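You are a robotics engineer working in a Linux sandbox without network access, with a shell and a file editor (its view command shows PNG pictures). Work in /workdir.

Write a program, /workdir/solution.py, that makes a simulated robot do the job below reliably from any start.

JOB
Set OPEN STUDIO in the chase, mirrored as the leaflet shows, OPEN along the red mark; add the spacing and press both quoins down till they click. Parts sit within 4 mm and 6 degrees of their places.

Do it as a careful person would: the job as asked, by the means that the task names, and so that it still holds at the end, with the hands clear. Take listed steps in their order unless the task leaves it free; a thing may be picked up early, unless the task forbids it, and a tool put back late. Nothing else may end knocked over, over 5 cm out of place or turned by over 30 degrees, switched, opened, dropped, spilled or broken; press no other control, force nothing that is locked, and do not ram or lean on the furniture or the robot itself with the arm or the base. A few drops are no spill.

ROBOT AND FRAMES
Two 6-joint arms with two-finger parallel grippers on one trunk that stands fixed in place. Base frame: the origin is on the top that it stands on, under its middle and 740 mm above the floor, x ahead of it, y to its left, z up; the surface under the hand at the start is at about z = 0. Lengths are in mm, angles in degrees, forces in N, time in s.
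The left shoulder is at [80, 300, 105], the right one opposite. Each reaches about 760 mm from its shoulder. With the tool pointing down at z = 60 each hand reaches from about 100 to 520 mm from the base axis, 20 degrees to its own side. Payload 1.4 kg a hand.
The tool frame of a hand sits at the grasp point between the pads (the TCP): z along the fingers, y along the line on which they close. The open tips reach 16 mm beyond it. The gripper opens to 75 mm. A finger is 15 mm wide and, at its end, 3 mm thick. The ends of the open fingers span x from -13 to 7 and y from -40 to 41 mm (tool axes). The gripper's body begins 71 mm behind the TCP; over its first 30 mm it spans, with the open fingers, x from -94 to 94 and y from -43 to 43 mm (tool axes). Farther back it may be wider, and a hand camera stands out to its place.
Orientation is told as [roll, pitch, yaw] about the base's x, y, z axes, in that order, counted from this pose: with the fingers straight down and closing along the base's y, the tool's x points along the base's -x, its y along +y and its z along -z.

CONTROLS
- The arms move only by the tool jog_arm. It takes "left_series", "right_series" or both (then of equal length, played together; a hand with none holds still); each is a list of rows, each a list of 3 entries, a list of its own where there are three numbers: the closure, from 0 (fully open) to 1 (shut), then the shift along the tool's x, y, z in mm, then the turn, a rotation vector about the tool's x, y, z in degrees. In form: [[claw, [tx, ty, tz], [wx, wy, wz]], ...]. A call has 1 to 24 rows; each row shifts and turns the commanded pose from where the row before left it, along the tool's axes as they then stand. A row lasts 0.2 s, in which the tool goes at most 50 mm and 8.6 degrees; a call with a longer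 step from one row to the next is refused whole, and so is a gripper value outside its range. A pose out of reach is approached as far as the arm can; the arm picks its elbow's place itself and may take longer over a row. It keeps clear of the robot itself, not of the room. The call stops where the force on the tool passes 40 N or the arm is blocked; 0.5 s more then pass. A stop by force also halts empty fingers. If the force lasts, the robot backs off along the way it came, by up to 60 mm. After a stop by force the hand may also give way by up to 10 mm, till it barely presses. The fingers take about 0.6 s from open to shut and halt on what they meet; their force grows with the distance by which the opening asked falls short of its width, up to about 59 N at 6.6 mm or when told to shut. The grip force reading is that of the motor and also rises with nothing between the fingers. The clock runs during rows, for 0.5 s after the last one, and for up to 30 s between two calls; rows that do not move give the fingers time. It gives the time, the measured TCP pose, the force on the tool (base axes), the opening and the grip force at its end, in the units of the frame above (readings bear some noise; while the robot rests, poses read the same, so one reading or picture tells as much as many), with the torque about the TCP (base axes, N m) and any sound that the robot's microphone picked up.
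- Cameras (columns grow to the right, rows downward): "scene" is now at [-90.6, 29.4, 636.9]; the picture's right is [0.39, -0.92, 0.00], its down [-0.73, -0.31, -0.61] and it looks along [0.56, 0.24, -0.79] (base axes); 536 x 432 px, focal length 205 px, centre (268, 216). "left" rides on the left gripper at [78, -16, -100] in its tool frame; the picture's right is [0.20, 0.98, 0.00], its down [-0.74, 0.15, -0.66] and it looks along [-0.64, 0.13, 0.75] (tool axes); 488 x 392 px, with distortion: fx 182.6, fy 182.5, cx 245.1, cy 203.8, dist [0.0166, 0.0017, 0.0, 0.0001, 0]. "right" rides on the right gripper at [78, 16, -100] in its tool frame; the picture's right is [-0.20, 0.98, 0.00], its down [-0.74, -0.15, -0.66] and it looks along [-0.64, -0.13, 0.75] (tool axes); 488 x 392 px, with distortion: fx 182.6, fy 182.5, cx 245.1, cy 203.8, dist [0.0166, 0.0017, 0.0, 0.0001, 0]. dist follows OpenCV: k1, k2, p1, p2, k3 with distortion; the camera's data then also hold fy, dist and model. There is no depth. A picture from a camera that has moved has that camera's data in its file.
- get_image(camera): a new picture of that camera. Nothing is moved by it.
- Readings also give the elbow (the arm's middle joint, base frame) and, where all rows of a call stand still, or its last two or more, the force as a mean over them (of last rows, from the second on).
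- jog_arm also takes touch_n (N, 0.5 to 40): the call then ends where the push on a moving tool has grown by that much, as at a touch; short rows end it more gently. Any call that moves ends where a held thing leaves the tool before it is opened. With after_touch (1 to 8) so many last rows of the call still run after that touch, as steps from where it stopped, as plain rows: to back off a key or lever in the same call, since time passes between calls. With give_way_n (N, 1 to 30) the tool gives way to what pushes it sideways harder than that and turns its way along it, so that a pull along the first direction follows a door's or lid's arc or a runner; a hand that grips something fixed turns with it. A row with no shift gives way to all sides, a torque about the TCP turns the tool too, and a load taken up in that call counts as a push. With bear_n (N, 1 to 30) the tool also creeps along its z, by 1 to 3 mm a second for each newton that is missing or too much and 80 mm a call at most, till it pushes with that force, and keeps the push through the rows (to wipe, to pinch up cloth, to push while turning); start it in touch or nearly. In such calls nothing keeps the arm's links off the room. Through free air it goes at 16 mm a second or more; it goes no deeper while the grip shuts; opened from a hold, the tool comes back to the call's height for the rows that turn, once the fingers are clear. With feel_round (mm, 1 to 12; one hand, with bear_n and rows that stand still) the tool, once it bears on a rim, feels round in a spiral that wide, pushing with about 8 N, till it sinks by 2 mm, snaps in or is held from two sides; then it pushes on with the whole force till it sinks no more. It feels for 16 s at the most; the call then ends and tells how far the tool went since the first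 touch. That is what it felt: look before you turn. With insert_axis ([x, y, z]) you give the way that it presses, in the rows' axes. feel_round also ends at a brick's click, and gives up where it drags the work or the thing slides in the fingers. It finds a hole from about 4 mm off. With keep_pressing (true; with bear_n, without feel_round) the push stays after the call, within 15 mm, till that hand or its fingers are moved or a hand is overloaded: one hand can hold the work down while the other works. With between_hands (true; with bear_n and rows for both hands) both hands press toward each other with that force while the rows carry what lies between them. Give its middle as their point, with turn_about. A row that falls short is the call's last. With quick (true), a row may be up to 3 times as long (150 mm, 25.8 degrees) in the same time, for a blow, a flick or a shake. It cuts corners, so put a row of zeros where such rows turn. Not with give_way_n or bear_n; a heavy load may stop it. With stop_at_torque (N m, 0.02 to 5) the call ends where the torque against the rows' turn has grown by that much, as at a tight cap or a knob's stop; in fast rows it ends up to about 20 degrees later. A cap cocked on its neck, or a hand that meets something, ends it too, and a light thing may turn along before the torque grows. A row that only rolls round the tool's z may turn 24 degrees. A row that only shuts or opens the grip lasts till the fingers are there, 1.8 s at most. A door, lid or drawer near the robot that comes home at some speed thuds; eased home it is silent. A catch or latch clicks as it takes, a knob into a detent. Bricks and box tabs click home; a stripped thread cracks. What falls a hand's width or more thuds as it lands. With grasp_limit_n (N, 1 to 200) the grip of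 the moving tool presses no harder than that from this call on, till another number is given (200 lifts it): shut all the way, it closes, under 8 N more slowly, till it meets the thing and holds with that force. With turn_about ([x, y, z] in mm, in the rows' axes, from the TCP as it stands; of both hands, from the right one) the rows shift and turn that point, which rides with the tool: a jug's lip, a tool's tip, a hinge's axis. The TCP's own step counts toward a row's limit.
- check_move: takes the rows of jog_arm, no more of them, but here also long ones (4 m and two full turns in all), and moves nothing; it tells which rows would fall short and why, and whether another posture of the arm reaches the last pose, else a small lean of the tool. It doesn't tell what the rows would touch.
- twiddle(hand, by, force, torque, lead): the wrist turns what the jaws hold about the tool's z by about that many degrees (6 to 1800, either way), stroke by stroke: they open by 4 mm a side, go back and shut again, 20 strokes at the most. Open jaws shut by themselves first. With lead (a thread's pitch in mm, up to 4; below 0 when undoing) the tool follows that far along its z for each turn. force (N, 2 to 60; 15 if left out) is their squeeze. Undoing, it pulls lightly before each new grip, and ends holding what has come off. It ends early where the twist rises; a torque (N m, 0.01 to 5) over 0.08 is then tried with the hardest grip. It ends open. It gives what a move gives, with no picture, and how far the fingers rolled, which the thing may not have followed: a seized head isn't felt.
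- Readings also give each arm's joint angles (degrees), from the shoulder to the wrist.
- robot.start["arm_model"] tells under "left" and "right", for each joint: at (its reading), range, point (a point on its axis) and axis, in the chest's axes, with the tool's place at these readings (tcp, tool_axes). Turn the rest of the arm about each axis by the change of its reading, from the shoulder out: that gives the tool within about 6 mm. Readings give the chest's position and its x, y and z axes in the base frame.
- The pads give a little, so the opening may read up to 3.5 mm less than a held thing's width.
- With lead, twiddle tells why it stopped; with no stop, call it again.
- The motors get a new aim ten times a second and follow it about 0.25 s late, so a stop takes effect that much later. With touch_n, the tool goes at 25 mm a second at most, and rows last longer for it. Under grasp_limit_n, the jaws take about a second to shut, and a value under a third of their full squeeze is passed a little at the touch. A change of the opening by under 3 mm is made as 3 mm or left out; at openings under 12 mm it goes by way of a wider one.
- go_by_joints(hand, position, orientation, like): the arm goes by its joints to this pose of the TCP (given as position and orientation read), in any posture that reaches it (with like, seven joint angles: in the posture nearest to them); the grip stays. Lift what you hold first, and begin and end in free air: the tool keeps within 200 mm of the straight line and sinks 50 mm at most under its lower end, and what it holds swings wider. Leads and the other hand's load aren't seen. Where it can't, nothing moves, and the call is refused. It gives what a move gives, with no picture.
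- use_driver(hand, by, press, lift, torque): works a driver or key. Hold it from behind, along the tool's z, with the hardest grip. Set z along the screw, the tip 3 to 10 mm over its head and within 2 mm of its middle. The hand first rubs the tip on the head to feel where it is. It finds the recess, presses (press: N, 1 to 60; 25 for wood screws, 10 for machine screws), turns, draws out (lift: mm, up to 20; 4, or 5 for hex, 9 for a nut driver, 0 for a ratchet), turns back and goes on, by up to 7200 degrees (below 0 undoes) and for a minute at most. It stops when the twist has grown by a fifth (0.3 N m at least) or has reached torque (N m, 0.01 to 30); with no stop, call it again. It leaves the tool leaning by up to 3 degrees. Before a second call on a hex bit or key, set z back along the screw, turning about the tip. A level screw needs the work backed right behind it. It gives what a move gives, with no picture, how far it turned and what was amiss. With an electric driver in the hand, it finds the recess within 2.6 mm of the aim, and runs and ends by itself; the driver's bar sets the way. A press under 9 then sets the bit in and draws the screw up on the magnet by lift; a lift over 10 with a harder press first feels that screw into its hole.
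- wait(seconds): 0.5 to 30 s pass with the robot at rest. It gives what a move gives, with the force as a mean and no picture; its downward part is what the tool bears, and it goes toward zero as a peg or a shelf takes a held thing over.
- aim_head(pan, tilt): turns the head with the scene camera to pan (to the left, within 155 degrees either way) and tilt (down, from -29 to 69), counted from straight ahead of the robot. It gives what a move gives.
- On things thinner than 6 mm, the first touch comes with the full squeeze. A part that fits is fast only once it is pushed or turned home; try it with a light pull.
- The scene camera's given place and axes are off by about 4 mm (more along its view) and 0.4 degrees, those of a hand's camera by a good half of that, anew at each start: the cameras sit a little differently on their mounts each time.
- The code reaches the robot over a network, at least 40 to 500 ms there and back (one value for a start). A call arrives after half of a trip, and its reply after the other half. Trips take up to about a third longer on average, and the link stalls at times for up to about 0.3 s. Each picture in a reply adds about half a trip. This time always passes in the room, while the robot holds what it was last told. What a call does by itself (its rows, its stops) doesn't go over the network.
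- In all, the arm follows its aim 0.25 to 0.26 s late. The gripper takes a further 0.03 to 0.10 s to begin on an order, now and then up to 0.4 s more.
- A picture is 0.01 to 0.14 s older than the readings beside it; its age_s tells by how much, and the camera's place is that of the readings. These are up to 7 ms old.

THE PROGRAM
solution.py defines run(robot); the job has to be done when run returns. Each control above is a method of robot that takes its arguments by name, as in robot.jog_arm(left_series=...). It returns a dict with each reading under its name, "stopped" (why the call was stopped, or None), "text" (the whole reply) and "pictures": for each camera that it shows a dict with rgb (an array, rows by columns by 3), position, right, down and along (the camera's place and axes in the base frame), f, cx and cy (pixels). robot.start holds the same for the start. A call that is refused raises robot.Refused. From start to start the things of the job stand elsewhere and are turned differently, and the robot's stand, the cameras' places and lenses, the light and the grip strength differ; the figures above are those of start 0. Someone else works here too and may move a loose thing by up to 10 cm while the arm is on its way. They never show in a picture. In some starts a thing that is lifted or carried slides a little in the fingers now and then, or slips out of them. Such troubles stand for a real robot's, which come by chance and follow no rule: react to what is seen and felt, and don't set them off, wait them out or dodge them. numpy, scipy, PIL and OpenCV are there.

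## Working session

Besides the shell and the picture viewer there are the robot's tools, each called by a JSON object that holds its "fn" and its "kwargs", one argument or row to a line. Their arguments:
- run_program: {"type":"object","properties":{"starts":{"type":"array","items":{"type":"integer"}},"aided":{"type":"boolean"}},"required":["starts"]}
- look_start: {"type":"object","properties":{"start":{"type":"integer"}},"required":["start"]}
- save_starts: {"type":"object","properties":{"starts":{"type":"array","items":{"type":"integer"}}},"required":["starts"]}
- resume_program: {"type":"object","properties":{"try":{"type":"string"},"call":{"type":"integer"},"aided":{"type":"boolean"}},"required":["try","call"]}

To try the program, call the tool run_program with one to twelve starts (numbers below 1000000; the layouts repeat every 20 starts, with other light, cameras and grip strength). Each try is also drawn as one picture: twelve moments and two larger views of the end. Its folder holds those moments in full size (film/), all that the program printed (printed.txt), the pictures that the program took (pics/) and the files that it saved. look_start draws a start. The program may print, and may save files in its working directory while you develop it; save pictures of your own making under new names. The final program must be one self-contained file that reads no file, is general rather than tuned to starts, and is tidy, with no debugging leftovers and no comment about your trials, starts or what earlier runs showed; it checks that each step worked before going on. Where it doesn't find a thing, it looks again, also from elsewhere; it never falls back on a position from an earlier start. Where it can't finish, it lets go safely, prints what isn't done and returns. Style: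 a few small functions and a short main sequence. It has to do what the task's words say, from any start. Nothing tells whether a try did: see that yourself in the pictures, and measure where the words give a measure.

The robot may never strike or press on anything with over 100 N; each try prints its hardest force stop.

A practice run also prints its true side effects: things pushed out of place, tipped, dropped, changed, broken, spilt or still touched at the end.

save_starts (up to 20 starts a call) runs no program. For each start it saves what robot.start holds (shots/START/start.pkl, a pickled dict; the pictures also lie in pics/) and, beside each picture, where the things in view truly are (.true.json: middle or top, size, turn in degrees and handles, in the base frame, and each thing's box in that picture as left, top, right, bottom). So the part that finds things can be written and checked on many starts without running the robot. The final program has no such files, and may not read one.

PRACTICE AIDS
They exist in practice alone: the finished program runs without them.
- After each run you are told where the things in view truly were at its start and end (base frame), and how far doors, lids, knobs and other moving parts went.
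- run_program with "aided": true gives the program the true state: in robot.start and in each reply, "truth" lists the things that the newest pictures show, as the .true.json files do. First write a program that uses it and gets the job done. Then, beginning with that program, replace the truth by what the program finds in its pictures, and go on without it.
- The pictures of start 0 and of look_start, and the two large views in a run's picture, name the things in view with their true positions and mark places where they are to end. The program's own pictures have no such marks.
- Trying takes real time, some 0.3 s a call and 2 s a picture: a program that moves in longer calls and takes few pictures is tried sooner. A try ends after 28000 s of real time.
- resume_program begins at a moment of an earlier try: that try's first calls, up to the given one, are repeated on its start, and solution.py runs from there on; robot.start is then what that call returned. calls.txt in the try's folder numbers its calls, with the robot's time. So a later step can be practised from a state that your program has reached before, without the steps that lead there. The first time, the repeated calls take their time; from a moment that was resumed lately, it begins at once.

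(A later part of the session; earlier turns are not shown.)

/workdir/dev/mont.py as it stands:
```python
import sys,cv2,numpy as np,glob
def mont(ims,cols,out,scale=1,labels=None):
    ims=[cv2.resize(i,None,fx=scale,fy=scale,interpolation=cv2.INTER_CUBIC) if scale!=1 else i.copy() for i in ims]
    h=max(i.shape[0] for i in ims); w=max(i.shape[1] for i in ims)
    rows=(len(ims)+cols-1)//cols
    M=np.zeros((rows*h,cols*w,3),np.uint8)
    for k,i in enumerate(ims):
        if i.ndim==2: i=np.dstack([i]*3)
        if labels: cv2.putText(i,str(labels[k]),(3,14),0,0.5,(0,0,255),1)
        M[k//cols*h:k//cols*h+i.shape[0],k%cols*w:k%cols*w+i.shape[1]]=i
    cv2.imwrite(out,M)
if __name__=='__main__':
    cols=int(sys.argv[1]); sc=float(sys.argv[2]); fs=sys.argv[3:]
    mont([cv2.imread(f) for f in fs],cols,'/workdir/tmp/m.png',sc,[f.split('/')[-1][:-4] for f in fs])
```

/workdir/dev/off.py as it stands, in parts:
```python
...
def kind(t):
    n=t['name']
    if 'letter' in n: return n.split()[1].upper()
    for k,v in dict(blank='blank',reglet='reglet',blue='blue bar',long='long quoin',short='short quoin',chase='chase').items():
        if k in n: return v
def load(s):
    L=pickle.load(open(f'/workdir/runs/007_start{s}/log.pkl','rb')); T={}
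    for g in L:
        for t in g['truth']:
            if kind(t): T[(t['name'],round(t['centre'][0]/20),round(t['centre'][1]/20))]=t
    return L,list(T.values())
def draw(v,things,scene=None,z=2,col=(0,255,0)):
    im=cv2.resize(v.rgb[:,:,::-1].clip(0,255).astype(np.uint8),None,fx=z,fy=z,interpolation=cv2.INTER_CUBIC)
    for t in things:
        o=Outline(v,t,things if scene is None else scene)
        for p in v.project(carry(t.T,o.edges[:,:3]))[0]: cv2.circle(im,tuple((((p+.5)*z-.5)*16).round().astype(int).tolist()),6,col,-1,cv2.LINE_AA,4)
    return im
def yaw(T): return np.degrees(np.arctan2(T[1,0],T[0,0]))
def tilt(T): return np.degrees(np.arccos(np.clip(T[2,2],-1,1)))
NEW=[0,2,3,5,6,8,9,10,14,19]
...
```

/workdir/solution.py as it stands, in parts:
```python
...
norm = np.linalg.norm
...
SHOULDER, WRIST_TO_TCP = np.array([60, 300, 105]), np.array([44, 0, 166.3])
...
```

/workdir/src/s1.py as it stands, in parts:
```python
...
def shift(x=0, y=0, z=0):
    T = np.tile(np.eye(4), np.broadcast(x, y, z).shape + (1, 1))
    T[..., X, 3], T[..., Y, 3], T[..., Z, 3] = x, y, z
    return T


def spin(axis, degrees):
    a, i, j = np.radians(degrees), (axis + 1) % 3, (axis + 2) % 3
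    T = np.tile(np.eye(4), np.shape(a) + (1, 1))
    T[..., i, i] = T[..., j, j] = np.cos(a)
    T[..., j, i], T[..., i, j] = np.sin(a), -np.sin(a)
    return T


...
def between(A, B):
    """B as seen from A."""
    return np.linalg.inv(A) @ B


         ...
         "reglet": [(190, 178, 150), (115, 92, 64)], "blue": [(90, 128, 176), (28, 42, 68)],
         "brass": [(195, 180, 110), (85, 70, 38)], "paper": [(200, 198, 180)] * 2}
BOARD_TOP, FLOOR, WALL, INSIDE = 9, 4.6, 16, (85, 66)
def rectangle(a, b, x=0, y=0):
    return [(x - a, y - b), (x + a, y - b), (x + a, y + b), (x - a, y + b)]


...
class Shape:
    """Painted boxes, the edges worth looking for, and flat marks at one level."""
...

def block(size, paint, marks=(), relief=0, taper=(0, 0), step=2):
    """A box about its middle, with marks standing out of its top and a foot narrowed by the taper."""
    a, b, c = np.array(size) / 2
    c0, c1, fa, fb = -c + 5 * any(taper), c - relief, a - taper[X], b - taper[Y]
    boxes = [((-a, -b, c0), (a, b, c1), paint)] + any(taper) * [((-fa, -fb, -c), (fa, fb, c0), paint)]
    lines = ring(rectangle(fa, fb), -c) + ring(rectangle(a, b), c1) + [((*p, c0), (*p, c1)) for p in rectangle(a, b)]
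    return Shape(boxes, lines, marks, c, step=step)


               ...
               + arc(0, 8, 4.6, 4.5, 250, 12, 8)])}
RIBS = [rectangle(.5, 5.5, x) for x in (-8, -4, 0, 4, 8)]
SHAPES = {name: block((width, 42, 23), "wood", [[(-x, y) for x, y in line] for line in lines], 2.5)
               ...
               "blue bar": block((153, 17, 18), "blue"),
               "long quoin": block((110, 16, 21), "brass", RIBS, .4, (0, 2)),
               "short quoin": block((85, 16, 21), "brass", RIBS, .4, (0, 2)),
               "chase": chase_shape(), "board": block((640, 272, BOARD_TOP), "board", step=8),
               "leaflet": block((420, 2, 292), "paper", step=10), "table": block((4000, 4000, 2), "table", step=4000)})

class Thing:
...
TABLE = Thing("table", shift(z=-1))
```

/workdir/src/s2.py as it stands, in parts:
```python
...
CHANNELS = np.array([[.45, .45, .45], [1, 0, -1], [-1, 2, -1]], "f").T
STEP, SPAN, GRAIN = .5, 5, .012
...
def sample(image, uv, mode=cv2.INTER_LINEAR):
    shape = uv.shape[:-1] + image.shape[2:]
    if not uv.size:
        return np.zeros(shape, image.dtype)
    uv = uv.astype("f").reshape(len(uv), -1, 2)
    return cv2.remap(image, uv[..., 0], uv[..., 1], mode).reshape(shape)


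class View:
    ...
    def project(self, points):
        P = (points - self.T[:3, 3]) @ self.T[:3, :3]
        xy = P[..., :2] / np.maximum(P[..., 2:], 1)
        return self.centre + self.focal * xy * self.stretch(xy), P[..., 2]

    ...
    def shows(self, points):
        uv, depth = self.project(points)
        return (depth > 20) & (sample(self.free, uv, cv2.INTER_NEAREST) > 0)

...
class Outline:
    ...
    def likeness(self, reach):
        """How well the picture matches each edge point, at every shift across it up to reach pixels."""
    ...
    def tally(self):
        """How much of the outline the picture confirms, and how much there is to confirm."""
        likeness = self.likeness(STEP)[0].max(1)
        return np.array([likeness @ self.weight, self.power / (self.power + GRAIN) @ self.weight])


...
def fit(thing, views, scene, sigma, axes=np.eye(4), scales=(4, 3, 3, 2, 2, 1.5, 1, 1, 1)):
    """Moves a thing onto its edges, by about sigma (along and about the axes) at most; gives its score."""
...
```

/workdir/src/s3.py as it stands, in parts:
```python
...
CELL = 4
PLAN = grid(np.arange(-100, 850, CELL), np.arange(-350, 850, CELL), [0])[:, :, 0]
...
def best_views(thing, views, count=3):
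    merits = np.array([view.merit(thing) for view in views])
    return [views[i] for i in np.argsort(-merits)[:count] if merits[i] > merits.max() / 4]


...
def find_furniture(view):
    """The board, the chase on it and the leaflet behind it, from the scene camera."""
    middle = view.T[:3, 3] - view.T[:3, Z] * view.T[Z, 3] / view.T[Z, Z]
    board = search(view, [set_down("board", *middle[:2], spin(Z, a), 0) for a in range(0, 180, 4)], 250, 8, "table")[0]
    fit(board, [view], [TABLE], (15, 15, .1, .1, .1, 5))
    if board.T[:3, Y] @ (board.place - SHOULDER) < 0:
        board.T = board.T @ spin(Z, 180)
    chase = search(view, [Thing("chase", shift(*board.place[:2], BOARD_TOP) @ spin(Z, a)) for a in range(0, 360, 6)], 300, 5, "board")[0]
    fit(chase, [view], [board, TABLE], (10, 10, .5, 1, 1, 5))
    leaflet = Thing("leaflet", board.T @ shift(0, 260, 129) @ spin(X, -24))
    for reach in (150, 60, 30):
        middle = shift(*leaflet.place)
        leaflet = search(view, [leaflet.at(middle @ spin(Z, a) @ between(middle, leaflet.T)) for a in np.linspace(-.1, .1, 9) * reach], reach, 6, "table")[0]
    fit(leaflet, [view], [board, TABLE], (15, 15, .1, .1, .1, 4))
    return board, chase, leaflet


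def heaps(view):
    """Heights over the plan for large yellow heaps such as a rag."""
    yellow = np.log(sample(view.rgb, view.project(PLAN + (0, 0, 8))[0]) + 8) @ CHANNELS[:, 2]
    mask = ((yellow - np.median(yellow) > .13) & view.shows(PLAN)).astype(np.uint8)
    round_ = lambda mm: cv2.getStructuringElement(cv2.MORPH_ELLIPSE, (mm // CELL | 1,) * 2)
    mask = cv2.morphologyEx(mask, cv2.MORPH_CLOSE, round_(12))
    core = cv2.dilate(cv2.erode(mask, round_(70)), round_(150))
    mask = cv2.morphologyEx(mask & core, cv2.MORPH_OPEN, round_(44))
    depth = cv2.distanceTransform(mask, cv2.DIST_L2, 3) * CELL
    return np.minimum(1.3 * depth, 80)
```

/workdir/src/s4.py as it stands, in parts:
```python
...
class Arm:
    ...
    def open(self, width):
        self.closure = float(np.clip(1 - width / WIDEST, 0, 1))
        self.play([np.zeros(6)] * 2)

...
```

```bash
cd /workdir; cat src/s4.py src/s5.py; cat dev/x3.py dev/off.py; cat tmp/d1.py tmp/d2.py
```

```text
# ---------------------------------------------------------------- moving the arm

def line(A, B, n=25):
    d = untwist(between(A, B))
    return np.array([A @ twist(d * s) for s in np.linspace(0, 1, n)])


def lifted(T, height):
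    return shift(z=height) @ T


class Arm:
    """The left arm. Its poses are true ones; the calibration turns them into what the motors read."""

    def __init__(self, robot):
        self.robot, self.calibration, self.closure = robot, Calibration(), 0
        self.mount = self.given_mount = between(read_pose(robot.start), View(robot.start["pictures"]["left"]).T)
        self.note(robot.start)

    def note(self, reply):
        self.reply, self.q, self.opening = reply, backward(read_pose(reply)), reply["left_gripper_width"]

    @property
    def T(self):
        return self.calibration.pose(self.q)

    def play(self, steps, **options):
        rows = [[self.closure, step[:3].tolist(), step[3:].tolist()] for step in steps]
        for i in range(0, len(rows), 24):
            self.note(self.robot.jog_arm(left_series=rows[i:i + 24], **options))
            if self.reply["stopped"] or any("reach" in key for key in self.reply):
                raise Trouble("the arm stopped short: %s" % (self.reply["stopped"] or "out of reach"))

    def follow(self, path, pace):
        """Moves through closely spaced motor angles, by about pace mm a row, slowly enough for the joints' give to keep up."""
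        aims, give = forward(path), backward(self.calibration.pose(path)) - path
        steps = np.array([untwist(between(a, b)) for a, b in zip(aims, aims[1:])])
        rows = np.max([norm(steps[:, :3], axis=1) / pace, norm(steps[:, 3:], axis=1) / min(7, pace / 2),
                       np.abs(np.diff(give, axis=0)).max(1) / .6], 0)
        clock = np.r_[0, np.cumsum(rows + 1e-6)]
        ease = [.3, .6] if clock[-1] > 3 else []
        ticks = np.cumsum([0, *ease, *[1] * int(clock[-1] + 1), *ease[::-1]])
        aims = forward(np.array([np.interp(ticks / ticks[-1] * clock[-1], clock, angles) for angles in path.T]).T)
        self.play([untwist(between(a, b)) for a, b in zip(aims, aims[1:])] + [np.zeros(6)] * (1 + bool(ease)))

    def move(self, T, pace=15, within=np.inf):
        """Goes straight to a pose, and corrects till it is within so many mm of it."""
        for _ in range(8):
            self.follow(self.calibration.joints(line(self.T, T)), pace)
            miss = untwist(between(self.T, T))
            if norm(miss[:3]) < within and norm(miss[3:]) < within:
                break

    def open(self, width):
        self.closure = float(np.clip(1 - width / WIDEST, 0, 1))
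        self.play([np.zeros(6)] * 2)

    def look(self):
        picture = self.robot.get_image(camera="left")["pictures"]["left"]
        self.q = backward(View(picture).T @ np.linalg.inv(self.given_mount))
        view = View(picture, self.T @ self.mount, self.q)
        view.hide_hand(self.T, self.opening)
        return view


def polar(azimuth, radius, z, roll=0, lean=0):
    """A pose of the tool about the arm's base, leaning outward."""
    return shift(*SHOULDER[:2]) @ spin(Z, azimuth) @ shift(radius, 0, z) @ spin(Y, 180 - lean) @ spin(Z, roll)


# ---------------------------------------------------------------- keeping clear of things

def box_points(lo, hi, step):
    """Points along the edges of a box."""
    points = grid(*[np.linspace(a, b, 2 + int((b - a) / step)) for a, b in zip(lo, hi)]).reshape(-1, 3)
    return points[((points == lo) | (points == hi)).sum(1) > 1]


BODY = np.r_[box_points((-92, -45, -52), (7, 45, -51), 12)[::2], box_points((-90, -45, -250), (0, 45, -100), 50),
             box_points((72, -30, -122), (97, -2, -99), 15)]
HOVER, FAR = 30, 25


def hand_points(inner, outer):
    """Points of the hand, with the room that its fingers take between two openings."""
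    levels = np.array([16, 13, 10, 6, 2, -3, -9, -16, -24, -33, -43])
    backs, thicks = (np.interp(-levels, -FINGER[:, 0], FINGER[:, i]) for i in (1, 2))
    return np.r_[BODY, [(x, side * y, z) for z, back, thick in zip(levels, backs, thicks) for side in (-1, 1)
                        for x in np.linspace(back, 6.5, 4) for y in (inner / 2, outer / 2 + thick)]]


def hover(T):
    """The pose from which the tool comes in to T: first along its own axis, then straight down."""
    return lifted(T, HOVER) @ shift(z=-HOVER)


class Bench:
    """What stands where: the furniture, the loose parts, and the parts that are set, by their number in the forme."""

    def __init__(self, robot):
        self.board = self.chase = self.leaflet = None
        self.loose, self.forme, self.heap = [], {}, np.zeros(PLAN.shape[:2])
        right = np.linspace(SHOULDER * (1, -1, 1), robot.start["right_position"], 6)
        self.posts = [(0, 0, 60, 90), (0, 0, 35, 700), (*SHOULDER[:2], 62, 400)] + [(x, y, 100, 420) for x, y, _ in right]

    def scene(self, but=None):
        return [thing for thing in [*self.loose, *self.forme.values(), self.chase, self.board, TABLE] if thing is not but]

    def room(self, poses, points, but=None):
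        """The gap, up to FAR, between any thing and points that ride on each of the poses."""
        P = carry(poses.astype("f"), points).astype("f")
        cells = np.clip((P[..., :2] - PLAN[0, 0, :2]) / CELL + .5, 0, np.array(self.heap.shape) - 1).astype(int)
        gaps = np.minimum(P[..., Z] - self.heap[cells[..., X], cells[..., Y]], FAR)
        for x, y, radius, height in self.posts:
            gaps = np.minimum(gaps, np.maximum(np.hypot(P[..., X] - x, P[..., Y] - y) - radius, P[..., Z] - height))
        gaps = np.minimum(gaps, box_gap(self.leaflet, P, (-216, -7, -160), (216, 60, 152)))
        things = self.scene(but)[:-1]
        low = P[..., Z] < max(corners(thing)[:, Z].max() for thing in things) + FAR
        P, near_gaps = P[low], gaps[low]
        for thing in things:
            near = np.flatnonzero(norm(P - thing.place.astype("f"), axis=1) < thing.shape.radius + FAR)
            for lo, hi, _ in thing.shape.boxes:
                near_gaps[near] = np.minimum(near_gaps[near], box_gap(thing, P[near], lo, np.r_[hi[:2], max(hi[Z], thing.shape.level * (thing.kind in LETTERS))]))
        gaps[low] = near_gaps
        return gaps.min(-1)


def box_gap(thing, points, lo, hi):
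    local = carry(np.linalg.inv(thing.T), points)
    out = np.maximum(lo - local, local - hi)
    return norm(np.maximum(out, 0), axis=-1) + np.minimum(out.max(-1), 0)


def strain(arm, *poses):
    """A cost for poses near the limits of the arm; infinite out of reach."""
    slack = np.min([arm.calibration.slack(T) for T in poses], 0)
    return np.where(slack > 1.5, np.maximum(16 - slack, 0) ** 2 / 100, np.inf)


def travel(arm, bench, T, load=np.zeros((0, 3))):
    """Goes to a pose over everything; load holds the points of a part in the hand."""
    a, b, points = arm.q, arm.calibration.joints(T), np.r_[hand_points(0, arm.opening), load]
    postures = [(15, 85, 78, 0), (25, 62, 72, 0), (-2, 95, 82, 0), (5, 70, 80, 0)]
    over = [[np.r_[max(q[0], least), posture, q[5]] for q in (a, b)] for least in (-180, -55) for posture in postures]
    best = -np.inf, None, None
    for stops in [[]] + [[(c + d) / 2] for c, d in over] + over:
        stops = [a, *stops, b]
        path = np.concatenate([np.linspace(c, d, 30) for c, d in zip(stops, stops[1:])])
        poses = arm.calibration.pose(path)
        room, tip = bench.room(poses, points), poses[:, :3, 3]
        wanted = np.min([room[i] - 2 + .1 * norm(tip - tip[i], axis=1) for i in (0, -1)], 0)
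        best = max(best, ((room - np.minimum(wanted, FAR - 3)).min(), room.min() - min(room[0], room[-1], 5), path), key=lambda route: route[0])
        if best[0] >= 0:
            break
    if best[1] < -2:
        raise Trouble("no clear way")
    arm.follow(best[2], 30 if len(load) else 40)


def viewpoint(arm, bench, target, distance, before=()):
    """A clear pose from which the hand's camera looks steeply at a point, from another side than the views before."""
    yaw, pitch, roll = grid(range(0, 360, 15), range(-45, 31, 15), range(-30, 31, 15)).reshape(-1, 3).T
    poses = shift(*target) @ spin(Z, yaw) @ spin(Y, 180 + pitch) @ spin(X, roll) @ shift(*-carry(arm.mount, distance * np.array([0, -.36, .93])))
    sight = ((poses @ arm.mount)[:, :3, 3] - target) / distance
    cost = strain(arm, poses) + 8 * (1 - sight[:, Z]) + (pitch ** 2 + roll ** 2) / 2500 + np.abs(arm.calibration.joints(poses) - arm.q).max(1) / 150
    for view in before:
        other = view.T[:3, 3] - target
        cost += 3 * np.exp(-((sight - other / norm(other)) ** 2).sum(1) / .2)
    cost[bench.room(poses, hand_points(0, WIDEST)) < FAR - 1] = np.inf
    return poses[cost.argmin()] if cost.min() < 8 else None

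def find_feet(robot):
    arm, bench = Arm(robot), Bench(robot)
    arm.follow(np.linspace(arm.q, arm.calibration.joints(polar(95, 260, 140)), 40), 40)
    overview = View(robot.get_image(camera="scene")["pictures"]["scene"])
    bench.board, bench.chase, bench.leaflet = find_furniture(overview)
    bench.heap, overview.given = heaps(overview), overview.T
    board, chase = bench.board, bench.chase
    board.rest, board.sigma = board.T, (20, 20, .05, .02, .02, 3)
    chase.rest, chase.sigma = chase.T, (20, 20, 1.5, 2, 2, 5)
    x, y, _ = chase.place - SHOULDER
    views = []
    for turn, out, z, roll in [(25, 0, 130, -70), (10, -40, 150, 0), (0, 40, 115, 0), (-10, -30, 125, 20), (-25, 0, 130, 70)]:
        travel(arm, bench, polar(np.degrees(np.arctan2(y, x)) + turn, np.clip(np.hypot(x, y), 250, 320) + out, z, roll))
        views.append(arm.look())
    arm.mount = finger_mount(views, arm.mount, arm.opening)
    for view in views:
        tool = arm.calibration.pose(view.q)
        view.T = tool @ arm.mount
        swing_onto(view, [chase, board], bench.scene(), tool)
        align(view, [chase, board], bench.scene(), (10, 10, 10, 3, 3, 3), (6, 5, 4, 4, 3, 3, 2, 2, 2))
    for scales in (3, 2, 2, 1.5, 1, 1), (1.5, 1, 1):
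        arm.calibration, n = calibrate(arm.calibration, arm.mount, [overview] + views, [chase, board], bench.scene(), scales)
    bench.board, bench.chase, bench.leaflet = board, chase, find_furniture(overview)[2]
    bench.heap = heaps(overview)
    for row, v in enumerate((90, -60, -210)):
        for u in (-330, -165, 0, 165, 330)[::1 - 2 * (row % 2)]:
            target = carry(board.T, (u, v, 10))
            T = viewpoint(arm, bench, target, 220) if norm(target - SHOULDER) > 170 and norm(target) > 130 else None
            if T is not None:
                travel(arm, bench, T)
                views.append(arm.look())
    return arm, bench, overview, views

class Spy:
    def __init__(self, robot): self.robot, self.log, self.start, self.Refused = robot, [robot.start], robot.start, robot.Refused
    def jog_arm(self, **k):
        self.last = self.robot.jog_arm(**k); return self.last
    def get_image(self, **k):
        g = self.robot.get_image(**k); g.update({k: v for k, v in self.last.items() if k not in g}); self.log.append(g); return g

def run(robot):
    import pickle
    robot = Spy(robot)
    try:
        arm, bench, overview, views = find_feet(robot)
        print(len(views))
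    finally:
        pickle.dump(robot.log, open('log.pkl', 'wb'))
import os; os.environ['OMP_NUM_THREADS']=os.environ['OPENBLAS_NUM_THREADS']='1'
import sys,glob,pickle,time
for f in sorted(glob.glob('/workdir/src/s*.py')): exec(compile(open(f).read(),f,'exec'))
sys.path.insert(0,'/workdir/dev')
from mont import mont
from multiprocessing import Pool
np.set_printoptions(precision=1,suppress=True,linewidth=190)
STARTS=[0,2,3,4,5,6,7,8,9,11]
def kind(t):
    n=t['name']
    if 'letter' in n: return n.split()[1].upper()
    for k,v in dict(blank='blank',reglet='reglet',blue='blue bar',long='long quoin',short='short quoin',chase='chase').items():
        if k in n: return v
def load(s):
    L=pickle.load(open(f'/workdir/runs/007_start{s}/log.pkl','rb')); T={}
    for g in L:
        for t in g['truth']:
            if kind(t): T[(t['name'],round(t['centre'][0]/20),round(t['centre'][1]/20))]=t
    return L,list(T.values())
def draw(v,things,scene=None,z=2,col=(0,255,0)):
    im=cv2.resize(v.rgb[:,:,::-1].clip(0,255).astype(np.uint8),None,fx=z,fy=z,interpolation=cv2.INTER_CUBIC)
    for t in things:
        o=Outline(v,t,things if scene is None else scene)
        for p in v.project(carry(t.T,o.edges[:,:3]))[0]: cv2.circle(im,tuple((((p+.5)*z-.5)*16).round().astype(int).tolist()),6,col,-1,cv2.LINE_AA,4)
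    return im
def yaw(T): return np.degrees(np.arctan2(T[1,0],T[0,0]))
def tilt(T): return np.degrees(np.arccos(np.clip(T[2,2],-1,1)))
NEW=[0,2,3,5,6,8,9,10,14,19]
class Replay:
    """Gives the logged pictures in turn; moves arrive exactly."""
    def __init__(self,s,run='013'):
        self.L=pickle.load(open(f'/workdir/runs/{run}_start{s}/log.pkl','rb')); self.start=self.L[0]; self.i=0; self.T=read_pose(self.start); T={}
        for g in self.L:
            for t in g.get('truth',[]):
                if kind(t): T[(t['name'],round(t['centre'][0]/20),round(t['centre'][1]/20))]=t
        self.truth=list(T.values())
    def jog_arm(self,left_series,**k):
        from scipy.spatial.transform import Rotation as Rot
        for c,t,w in left_series: self.T=self.T@twist(np.r_[t,w])
        return dict(left_position=self.T[:3,3],left_orientation=Rot.from_matrix((self.T@DOWN)[:3,:3]).as_euler('xyz',degrees=True),left_gripper_width=75*(1-c),stopped=None)
    def get_image(self,camera):
        self.i+=1; g=self.L[self.i]; self.T=read_pose(g); return g
exec(open('/workdir/dev/off.py').read()); exec(open('/workdir/dev/x3.py').read())
def job(s):
    R=Replay(s); t0=time.time(); arm,bench,ov,views=find_feet(R); arm.robot=None
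    for sc in [(3,2,2,1.5,1,1),(1.5,1,1)]: arm.calibration,n=calibrate(arm.calibration,arm.mount,[ov]+views,[bench.chase,bench.board],bench.scene(),sc)
    ch=[t for t in R.truth if kind(t)=='chase'][0]
    print(s,n,'%.0fs'%(time.time()-t0),bench.board.place[:2],'%.1f'%yaw(bench.board.T),bench.chase.place-ch['centre']+[0,0,8],'%.1f'%tilt(bench.chase.T),len(R.truth),flush=True)
    pickle.dump((arm,bench,ov,views,R.truth),open(f'tmp/cal{s}.pkl','wb'))
if __name__=='__main__':
    with Pool(2) as p: p.map(job,NEW,1)
exec(open('/workdir/dev/off.py').read())
ALL=[]
def job(s):
    arm,bench,ov,views,T=pickle.load(open(f'tmp/cal{s}.pkl','rb')); t0=time.time(); chase,board,leaf=bench.chase,bench.board,bench.leaflet
    r=norm(PLAN-SHOULDER*(1,1,0),axis=2)
    barred=(bench.heap>5)|covers(leaf,8)|covers(chase,8)|(r>680)|(r<90)|(norm(PLAN,axis=2)<70)|(beyond(board,PLAN)>200)
    ALL.clear()
    for v in views: v.hide(leaf)
    P=find_parts([k for k,*_ in FORME],views,bench.scene(),board,barred)
    G=shift(361,177,4.5)@spin(Z,-135)@np.linalg.inv(board.T); o=''; used=[]; good=[]
    for t in T:
        if kind(t)=='chase': continue
        p=min(P,key=lambda p:norm(carry(G,p.place)-t['centre'])); e=carry(G,p.place)-t['centre']
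        if norm(e)>20: o+=' MISS:%s%s t%d'%(kind(t),t['centre'],t['tilt']); continue
        used.append(p); tl=min(tilt(p.T),180-tilt(p.T)) if p.shape.mask is None else tilt(p.T); tt=min(t['tilt'],180-t['tilt']) if p.shape.mask is None else t['tilt']
        if kind(t)!=p.kind or norm(e)>5 or abs(tl-tt)>8: o+=' %s as %s:%d e%s t%d/%d;'%(kind(t),p.kind,p.score*100,e.round().astype(int),tilt(p.T),t['tilt'])
        else: good.append(p.score)
    o+=''.join(' FALSE:%s:%d%s'%(p.kind,p.score*100,p.place.round().astype(int)) for p in P if p not in used)
    print(s,'%.0fs'%(time.time()-t0),'tried',len(ALL),'good',len(good),'min %.2f'%min(good),o,flush=True)
    pickle.dump(P,open(f'tmp/parts{s}.pkl','wb'))
if __name__=='__main__':
    with Pool(2) as p: p.map(job,[int(a) for a in sys.argv[1:]] or NEW,1)
```

View /workdir/start0/pics/000_scene.png

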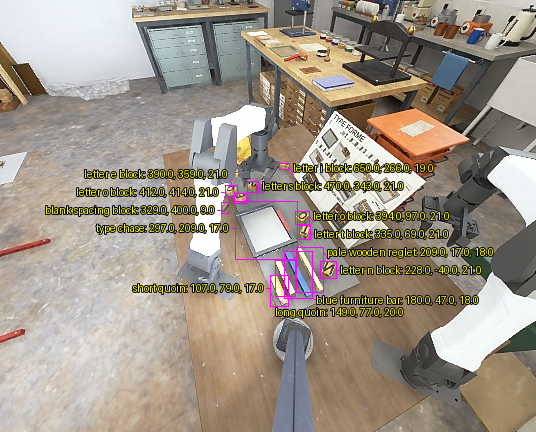

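```bash
cd /workdir; ls runs tmp pics shots | head -150; cat dev/mk.sh; cat start0/pics/000_scene.true.json 2>/dev/null | head -c 1500; ls start0 start0/pics
```

```text
pics:

runs:
003_start2
004_start12
005_start12
006_start0
006_start2
006_start3
006_start6
007_start0
007_start11
007_start2
007_start3
007_start4
007_start5
007_start6
007_start7
007_start8
007_start9
008_start5
009_start4
010_start4
011_start4
012_start4
013_start0
013_start10
013_start13
013_start14
013_start15
013_start19
013_start2
013_start3
013_start5
013_start6
013_start8
013_start9

shots:
0
10
11
12
13
14
15
16
17
18
19
2
3
4
5
6
7
8
9

tmp:
c1.pkl
c1.py
c2.py
c3.py
c4.py
c5.py
c6.py
cal0.pkl
cal10.pkl
cal11.pkl
cal14.pkl
cal19.pkl
cal2.pkl
cal3.pkl
cal4.pkl
cal5.pkl
cal6.pkl
cal7.pkl
cal8.pkl
cal9.pkl
cams.pkl
cams2.pkl
d1.py
d2.py
fing.pkl
fing2.pkl
m.png
m2.png
parts0.pkl
parts10.pkl
parts11.pkl
parts14.pkl
parts19.pkl
parts2.pkl
parts3.pkl
parts4.pkl
parts5.pkl
parts6.pkl
parts7.pkl
parts8.pkl
parts9.pkl
t.py
z.png
#!/bin/bash
cd /workdir; cat src/s*.py "$@" > solution.py; python -m pyflakes solution.py 2>/dev/null; python -c "import solution"
start0:
pics

start0/pics:
000_left.json
000_left.png
000_right.json
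000_right.png
000_scene.json
000_scene.png
```

```bash
cd /workdir; cat > tmp/t.py <<'E'
exec(open('/workdir/dev/off.py').read())
import json
B=shift(361,177,4.5)@spin(Z,-135)
for s in [0]+list(range(2,20)):
    T={}
    for f in glob.glob(f'shots/{s}/pics/*.true.json')+glob.glob(f'shots/{s}/*.true.json'):
        d=json.load(open(f))
        d=d if isinstance(d,list) else d.get('things',d)
        for t in d:
            if kind(t): T[(t['name'],round(t['centre'][0]/20),round(t['centre'][1]/20))]=t
    for r in ('013','007'):
        if os.path.exists(f'runs/{r}_start{s}/log.pkl'):
            for g in pickle.load(open(f'runs/{r}_start{s}/log.pkl','rb')):
                for t in g.get('truth',[]):
                    if kind(t): T[(t['name'],round(t['centre'][0]/20),round(t['centre'][1]/20))]=t
    o=''
    for t in T.values():
        c=np.array(t['centre']); r=norm(c[:2]-SHOULDER[:2])
        if t.get('tilt',0)>3 or r>560 or r<190 or kind(t)=='chase': o+=' %s(r%d t%d z%d)'%(kind(t),r,t.get('tilt',0),c[2])
    print(s,len(T),o)
print(list(T.values())[0])
E
python tmp/t.py
```

```text
0 17  chase(r253 t0 z17) P(r575 t90 z14) I(r590 t24 z19) short quoin(r225 t90 z17)
2 17  chase(r288 t0 z17) U(r608 t0 z21) reglet(r423 t90 z6) long quoin(r232 t90 z17) short quoin(r155 t93 z13) D(r529 t90 z14)
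3 16  chase(r269 t0 z17) P(r576 t0 z21) N(r473 t22 z17) U(r568 t90 z15) O(r528 t23 z16)
4 16  chase(r257 t0 z17) I(r576 t0 z21)
5 16  chase(r288 t0 z17) P(r576 t28 z16) S(r501 t15 z17)
6 16  chase(r288 t0 z17) blank(r534 t90 z10) P(r606 t17 z18) N(r451 t15 z16) U(r565 t26 z16) I(r565 t0 z21)
7 16  chase(r288 t0 z17) U(r595 t0 z21)
8 17  chase(r288 t0 z17) E(r354 t90 z12) N(r452 t13 z17) I(r589 t0 z21)
9 16  chase(r213 t0 z17) N(r446 t13 z17)
10 17  chase(r288 t0 z17) U(r563 t0 z21) D(r524 t16 z18) I(r609 t24 z19) short quoin(r140 t90 z8)
11 16  chase(r275 t0 z17) O(r494 t33 z17) P(r585 t0 z21) N(r440 t24 z17) I(r584 t90 z7)
12 16  chase(r288 t0 z17) E(r306 t13 z17) N(r472 t16 z17) blank(r503 t19 z14) U(r585 t0 z21) I(r579 t21 z18)
13 16  chase(r237 t0 z17) P(r569 t17 z17) I(r607 t0 z21)
14 16  chase(r288 t0 z17) blank(r513 t14 z14) P(r577 t0 z21) blank(r296 t16 z14) U(r583 t18 z17) I(r555 t16 z16)
15 16  chase(r239 t0 z17) P(r622 t15 z17) N(r374 t15 z16) long quoin(r241 t90 z17)
16 16  chase(r249 t0 z17) P(r576 t23 z16) blank(r507 t20 z15) O(r365 t22 z16)
17 16  chase(r261 t0 z17) P(r590 t15 z17) U(r618 t0 z21) reglet(r398 t6 z16) blue bar(r188 t0 z18) short quoin(r182 t90 z17)
18 16  chase(r288 t0 z17) P(r573 t17 z18) D(r490 t17 z18) I(r586 t0 z21)
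19 16  chase(r201 t5 z16) P(r560 t20 z19) O(r518 t16 z18)
{'name': 'type chase', 'centre': [261.0, 280.0, 16.0], 'size': [198.0, 160.0, 16.0], 'yaw': -44.0, 'tilt': 5, 'foot_top_z': [0.0, 33.0]}
```

```bash
cd /workdir; python tmp/d2.py
```

```text
2 45s tried 39 good 14 min 0.69  blank as blank:69 e[-1  1 -3] t88/0; D as O:51 e[-1  2  1] t89/90; FALSE:reglet:51[614 502   8] FALSE:I:57[592 522  11] FALSE:I:51[676 572   6]
0 57s tried 26 good 12 min 0.73  P as E:69 e[ 2  1 -2] t179/90; blue bar as blue bar:82 e[-1  0  0] t89/0; long quoin as short quoin:64 e[10  8  0] t97/0; MISS:short quoin[107.0, 79.0, 17.0] t90 FALSE:short quoin:55[640 557   5] FALSE:I:53[592 524   6] FALSE:I:56[595 483   7] FALSE:long quoin:63[379 -59   1]
3 63s tried 27 good 12 min 0.53  U as T:50 e[ 1  4 -4] t179/90; reglet as reglet:83 e[0 1 2] t107/0; long quoin as long quoin:64 e[-1  0  1] t106/0; FALSE:short quoin:84[102 186   8] FALSE:long quoin:54[612 514   8] FALSE:long quoin:51[375 -59   3]
5 77s tried 42 good 15 min 0.65  FALSE:short quoin:50[119 160  11] FALSE:short quoin:52[609 507   8] FALSE:short quoin:60[409 -10   1]
6 73s tried 67 good 13 min 0.55  blank as I:59 e[2 2 1] t99/90; MISS:reglet[209.0, 17.0, 18.0] t0 FALSE:short quoin:59[110 151  13] FALSE:I:60[596 533  11] FALSE:I:55[669 584   6] FALSE:I:52[603 491   7] FALSE:reglet:70[495  66   7] FALSE:short quoin:50[421 -13   2] FALSE:short quoin:58[242  44  19] FALSE:blank:55[705 347   9]
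8 54s tried 23 good 13 min 0.66  E as U:62 e[ 1 -1 -2] t91/90; MISS:long quoin[149.0, 77.0, 20.0] t0 FALSE:reglet:55[135  62  12] FALSE:I:59[603 486   5] FALSE:short quoin:53[645 560   4] FALSE:short quoin:64[138 171  10] FALSE:reglet:62[405 -36   6]
9 56s tried 40 good 13 min 0.74  reglet as reglet:84 e[0 1 2] t107/0; long quoin as long quoin:71 e[0 0 2] t88/0; FALSE:long quoin:52[345 -89   8] FALSE:short quoin:69[115 170   8]
10 55s tried 29 good 13 min 0.62  reglet as reglet:65 e[ 1 -1  2] t96/0; blue bar as blue bar:76 e[-1  0  0] t90/0; long quoin as long quoin:58 e[1 0 0] t84/0; FALSE:long quoin:64[632 546   4] FALSE:reglet:60[374 -59   7]
14 47s tried 25 good 14 min 0.67  blue bar as blue bar:83 e[-1  1  0] t90/0; FALSE:I:53[603 531   6] FALSE:short quoin:75[112 144   8] FALSE:reglet:50[634 537   7]
19 44s tried 28 good 14 min 0.68  long quoin as reglet:56 e[-13 -13   3] t82/0; FALSE:I:51[669 575   6] FALSE:short quoin:81[161 153  17] FALSE:long quoin:53[372 -57   0] FALSE:long quoin:73[498  53   8]
```

```bash
cd /workdir; cat > tmp/t.py <<'E'
exec(open('/workdir/dev/off.py').read())
ims=[]
for s in (0,3,8,9,10,19):
    arm,bench,ov,views,T=pickle.load(open(f'tmp/cal{s}.pkl','rb'))
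    th=Thing('long quoin',shift(149,77,20)@spin(Z,45))
    for v in best_views(th,views,2):
        uv=v.project(th.place)[0].round().astype(int)
        im=np.pad(v.rgb[:,:,::-1].clip(0,255).astype(np.uint8),((100,100),(100,100),(0,0)))[uv[1]+100-75:uv[1]+100+75,uv[0]+100-75:uv[0]+100+75]
        ims.append(cv2.resize(im,None,fx=2.2,fy=2.2,interpolation=cv2.INTER_CUBIC))
cv2.imwrite('tmp/m.png',np.vstack([np.hstack(ims[i:i+4]) for i in range(0,len(ims)//4*4,4)]))
E
python tmp/t.py
```

```text
(no output)
```

View /workdir/tmp/m.png

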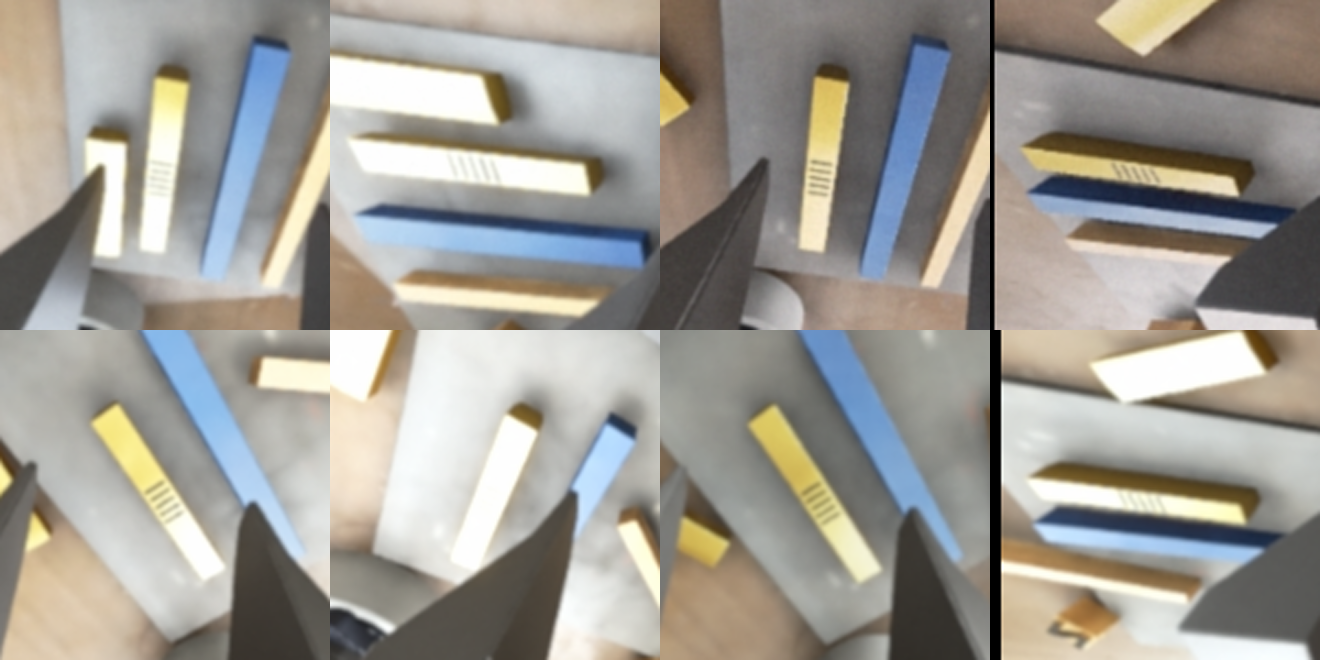

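```bash
cd /workdir; python - <<'E'
import re
def sub(f,a,b):
    s=open(f).read(); assert s.count(a)==1,(f,a,s.count(a)); open(f,'w').write(s.replace(a,b))
sub('src/s1.py','RIBS = [rectangle(.5, 5.5, x) for x in (-8, -4, 0, 4, 8)]','RIBS = [rectangle(.5, 5.5, x) for x in (-10, -5, 0, 5, 10)]')
sub('src/s1.py','def block(size, paint, marks=(), relief=0, taper=(0, 0), step=2):','def block(size, paint, marks=(), relief=0, taper=(0, 0), step=2, ink="ink"):')
sub('src/s1.py','return Shape(boxes, lines, marks, c, step=step)','return Shape(boxes, lines, marks, c, ink, step)')
sub('src/s1.py','"brass", RIBS, .4, (0, 2)),\n               "short','"brass", RIBS, .4, (0, 2), ink="rib"),\n               "short')
sub('src/s1.py','"brass", RIBS, .4, (0, 2)),\n               "chase','"brass", RIBS, .4, (0, 2), ink="rib"),\n               "chase')
sub('src/s1.py','"paper": [(200, 198, 180)] * 2}','"rib": [(140, 128, 80)] * 2, "paper": [(200, 198, 180)] * 2}')
sub('src/s1.py','block((420, 2, 292)','block((420, 2, 297)')
sub('src/s2.py','likeness = self.likeness(STEP)[0].max(1)','likeness = self.likeness(STEP)[0].max(1).clip(0)')
sub('src/s3.py','board.T @ shift(0, 260, 129) @ spin(X, -24)','board.T @ shift(0, 260, 136) @ spin(X, -25)')
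E
cat > tmp/t.py <<'E'
exec(open('/workdir/dev/off.py').read())
ims=[]
for s in NEW:
    arm,bench,ov,views,T=pickle.load(open(f'tmp/cal{s}.pkl','rb'))
    board=bench.board
    leaf=find_furniture(ov)[2]
    a=between(board.T,leaf.T)
    sc=fit(leaf,[ov]+views,[board,TABLE],(20,20,3,3,.1,4),scales=(12,12,8,8,6,4,3,2,2))
    b=between(board.T,leaf.T)
    print(s,a[:3,3],'%.1f'%yaw(a),b[:3,3],'%.1f %.1f %.2f'%(yaw(b),tilt(b),sc))
    im=draw(ov,[leaf],z=1)
    H=heaps(ov); 
    for p in ov.project(PLAN[(H>1)&(H<7)])[0]: cv2.circle(im,tuple(p.round().astype(int).tolist()),0,(255,0,0),-1)
    ims.append(cv2.resize(im[70:300,150:450],None,fx=1.3,fy=1.3))
cv2.imwrite('tmp/m.png',np.vstack([np.hstack(ims[i:i+3]) for i in range(0,9,3)]))
E
python tmp/t.py
```

```text
0 [ -3.6 239.7 136. ] 0.4 [ -5.7 232.5 134.2] 1.2 25.4 0.79
2 [ 40.2 234.3 136. ] 0.3 [ 37.1 226.5 136.9] -2.8 25.5 0.58
3 [  2.8 243.3 136. ] 0.1 [  2.9 233.8 135.7] 0.4 25.8 0.65
5 [-56.2 241.9 136. ] -3.1 [-58.4 232.  135.3] -2.9 25.8 0.66
6 [-63.9 242.7 136. ] -0.8 [-63.2 231.8 134.6] -1.1 25.9 0.80
8 [-11.6 248.4 136. ] -0.3 [-12.4 240.9 134.6] 0.9 26.0 0.79
9 [ 44.2 243.6 136. ] 0.5 [ 41.4 236.6 135.5] -0.2 25.1 0.57
10 [ 23.9 245.2 136. ] -2.4 [ 23.1 236.9 136. ] -1.6 26.1 0.63
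14 [  5.3 250.3 136. ] 1.6 [  5.1 243.4 134.4] 2.3 25.6 0.79
19 [  9.7 247.9 136. ] -4.4 [  8.8 235.9 134.3] -4.5 25.7 0.75
```

View /workdir/tmp/m.png

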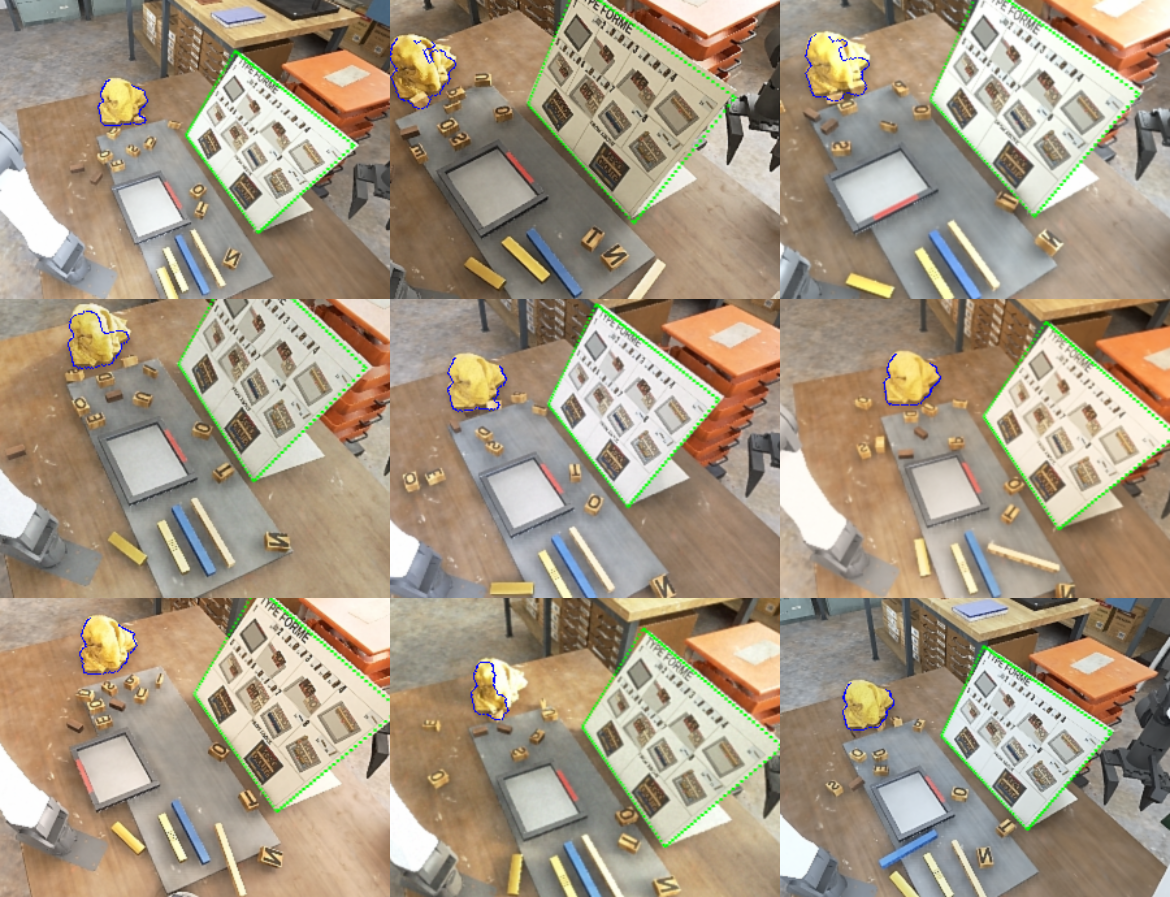

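```bash
cd /workdir; python - <<'E'
import re
def sub(f,a,b):
    s=open(f).read(); assert s.count(a)==1,(f,a,s.count(a)); open(f,'w').write(s.replace(a,b))
s=open('src/s3.py').read()
s=s[:s.index('def heaps(view):')]+'''def heaps(view):
    """Heights over the plan for large yellow heaps such as a rag."""
    rgb = sample(view.rgb, view.project(PLAN + (0, 0, 8))[0])
    yellow = np.log(rgb + 8) @ CHANNELS[:, 2]
    yellow = (yellow - np.median(yellow)) * view.shows(PLAN)
    disc = lambda mm: cv2.getStructuringElement(cv2.MORPH_ELLIPSE, (mm // CELL | 1,) * 2)
    mask = (yellow > .27) | (yellow > .05) & (rgb[..., 0] > 245)
    mask = cv2.morphologyEx(mask.astype(np.uint8), cv2.MORPH_CLOSE, disc(12))
    core = cv2.erode(mask, disc(60)) & (cv2.blur(yellow.astype("f"), (15, 15)) > .27)
    mask = cv2.morphologyEx(mask & cv2.dilate(core, disc(170)), cv2.MORPH_OPEN, disc(36))
    return np.minimum(1.3 * CELL * cv2.distanceTransform(mask, cv2.DIST_L2, 3), 80)
'''
open('src/s3.py','w').write(s)
E
python tmp/t.py >/dev/null
```

```text
(no output)
```

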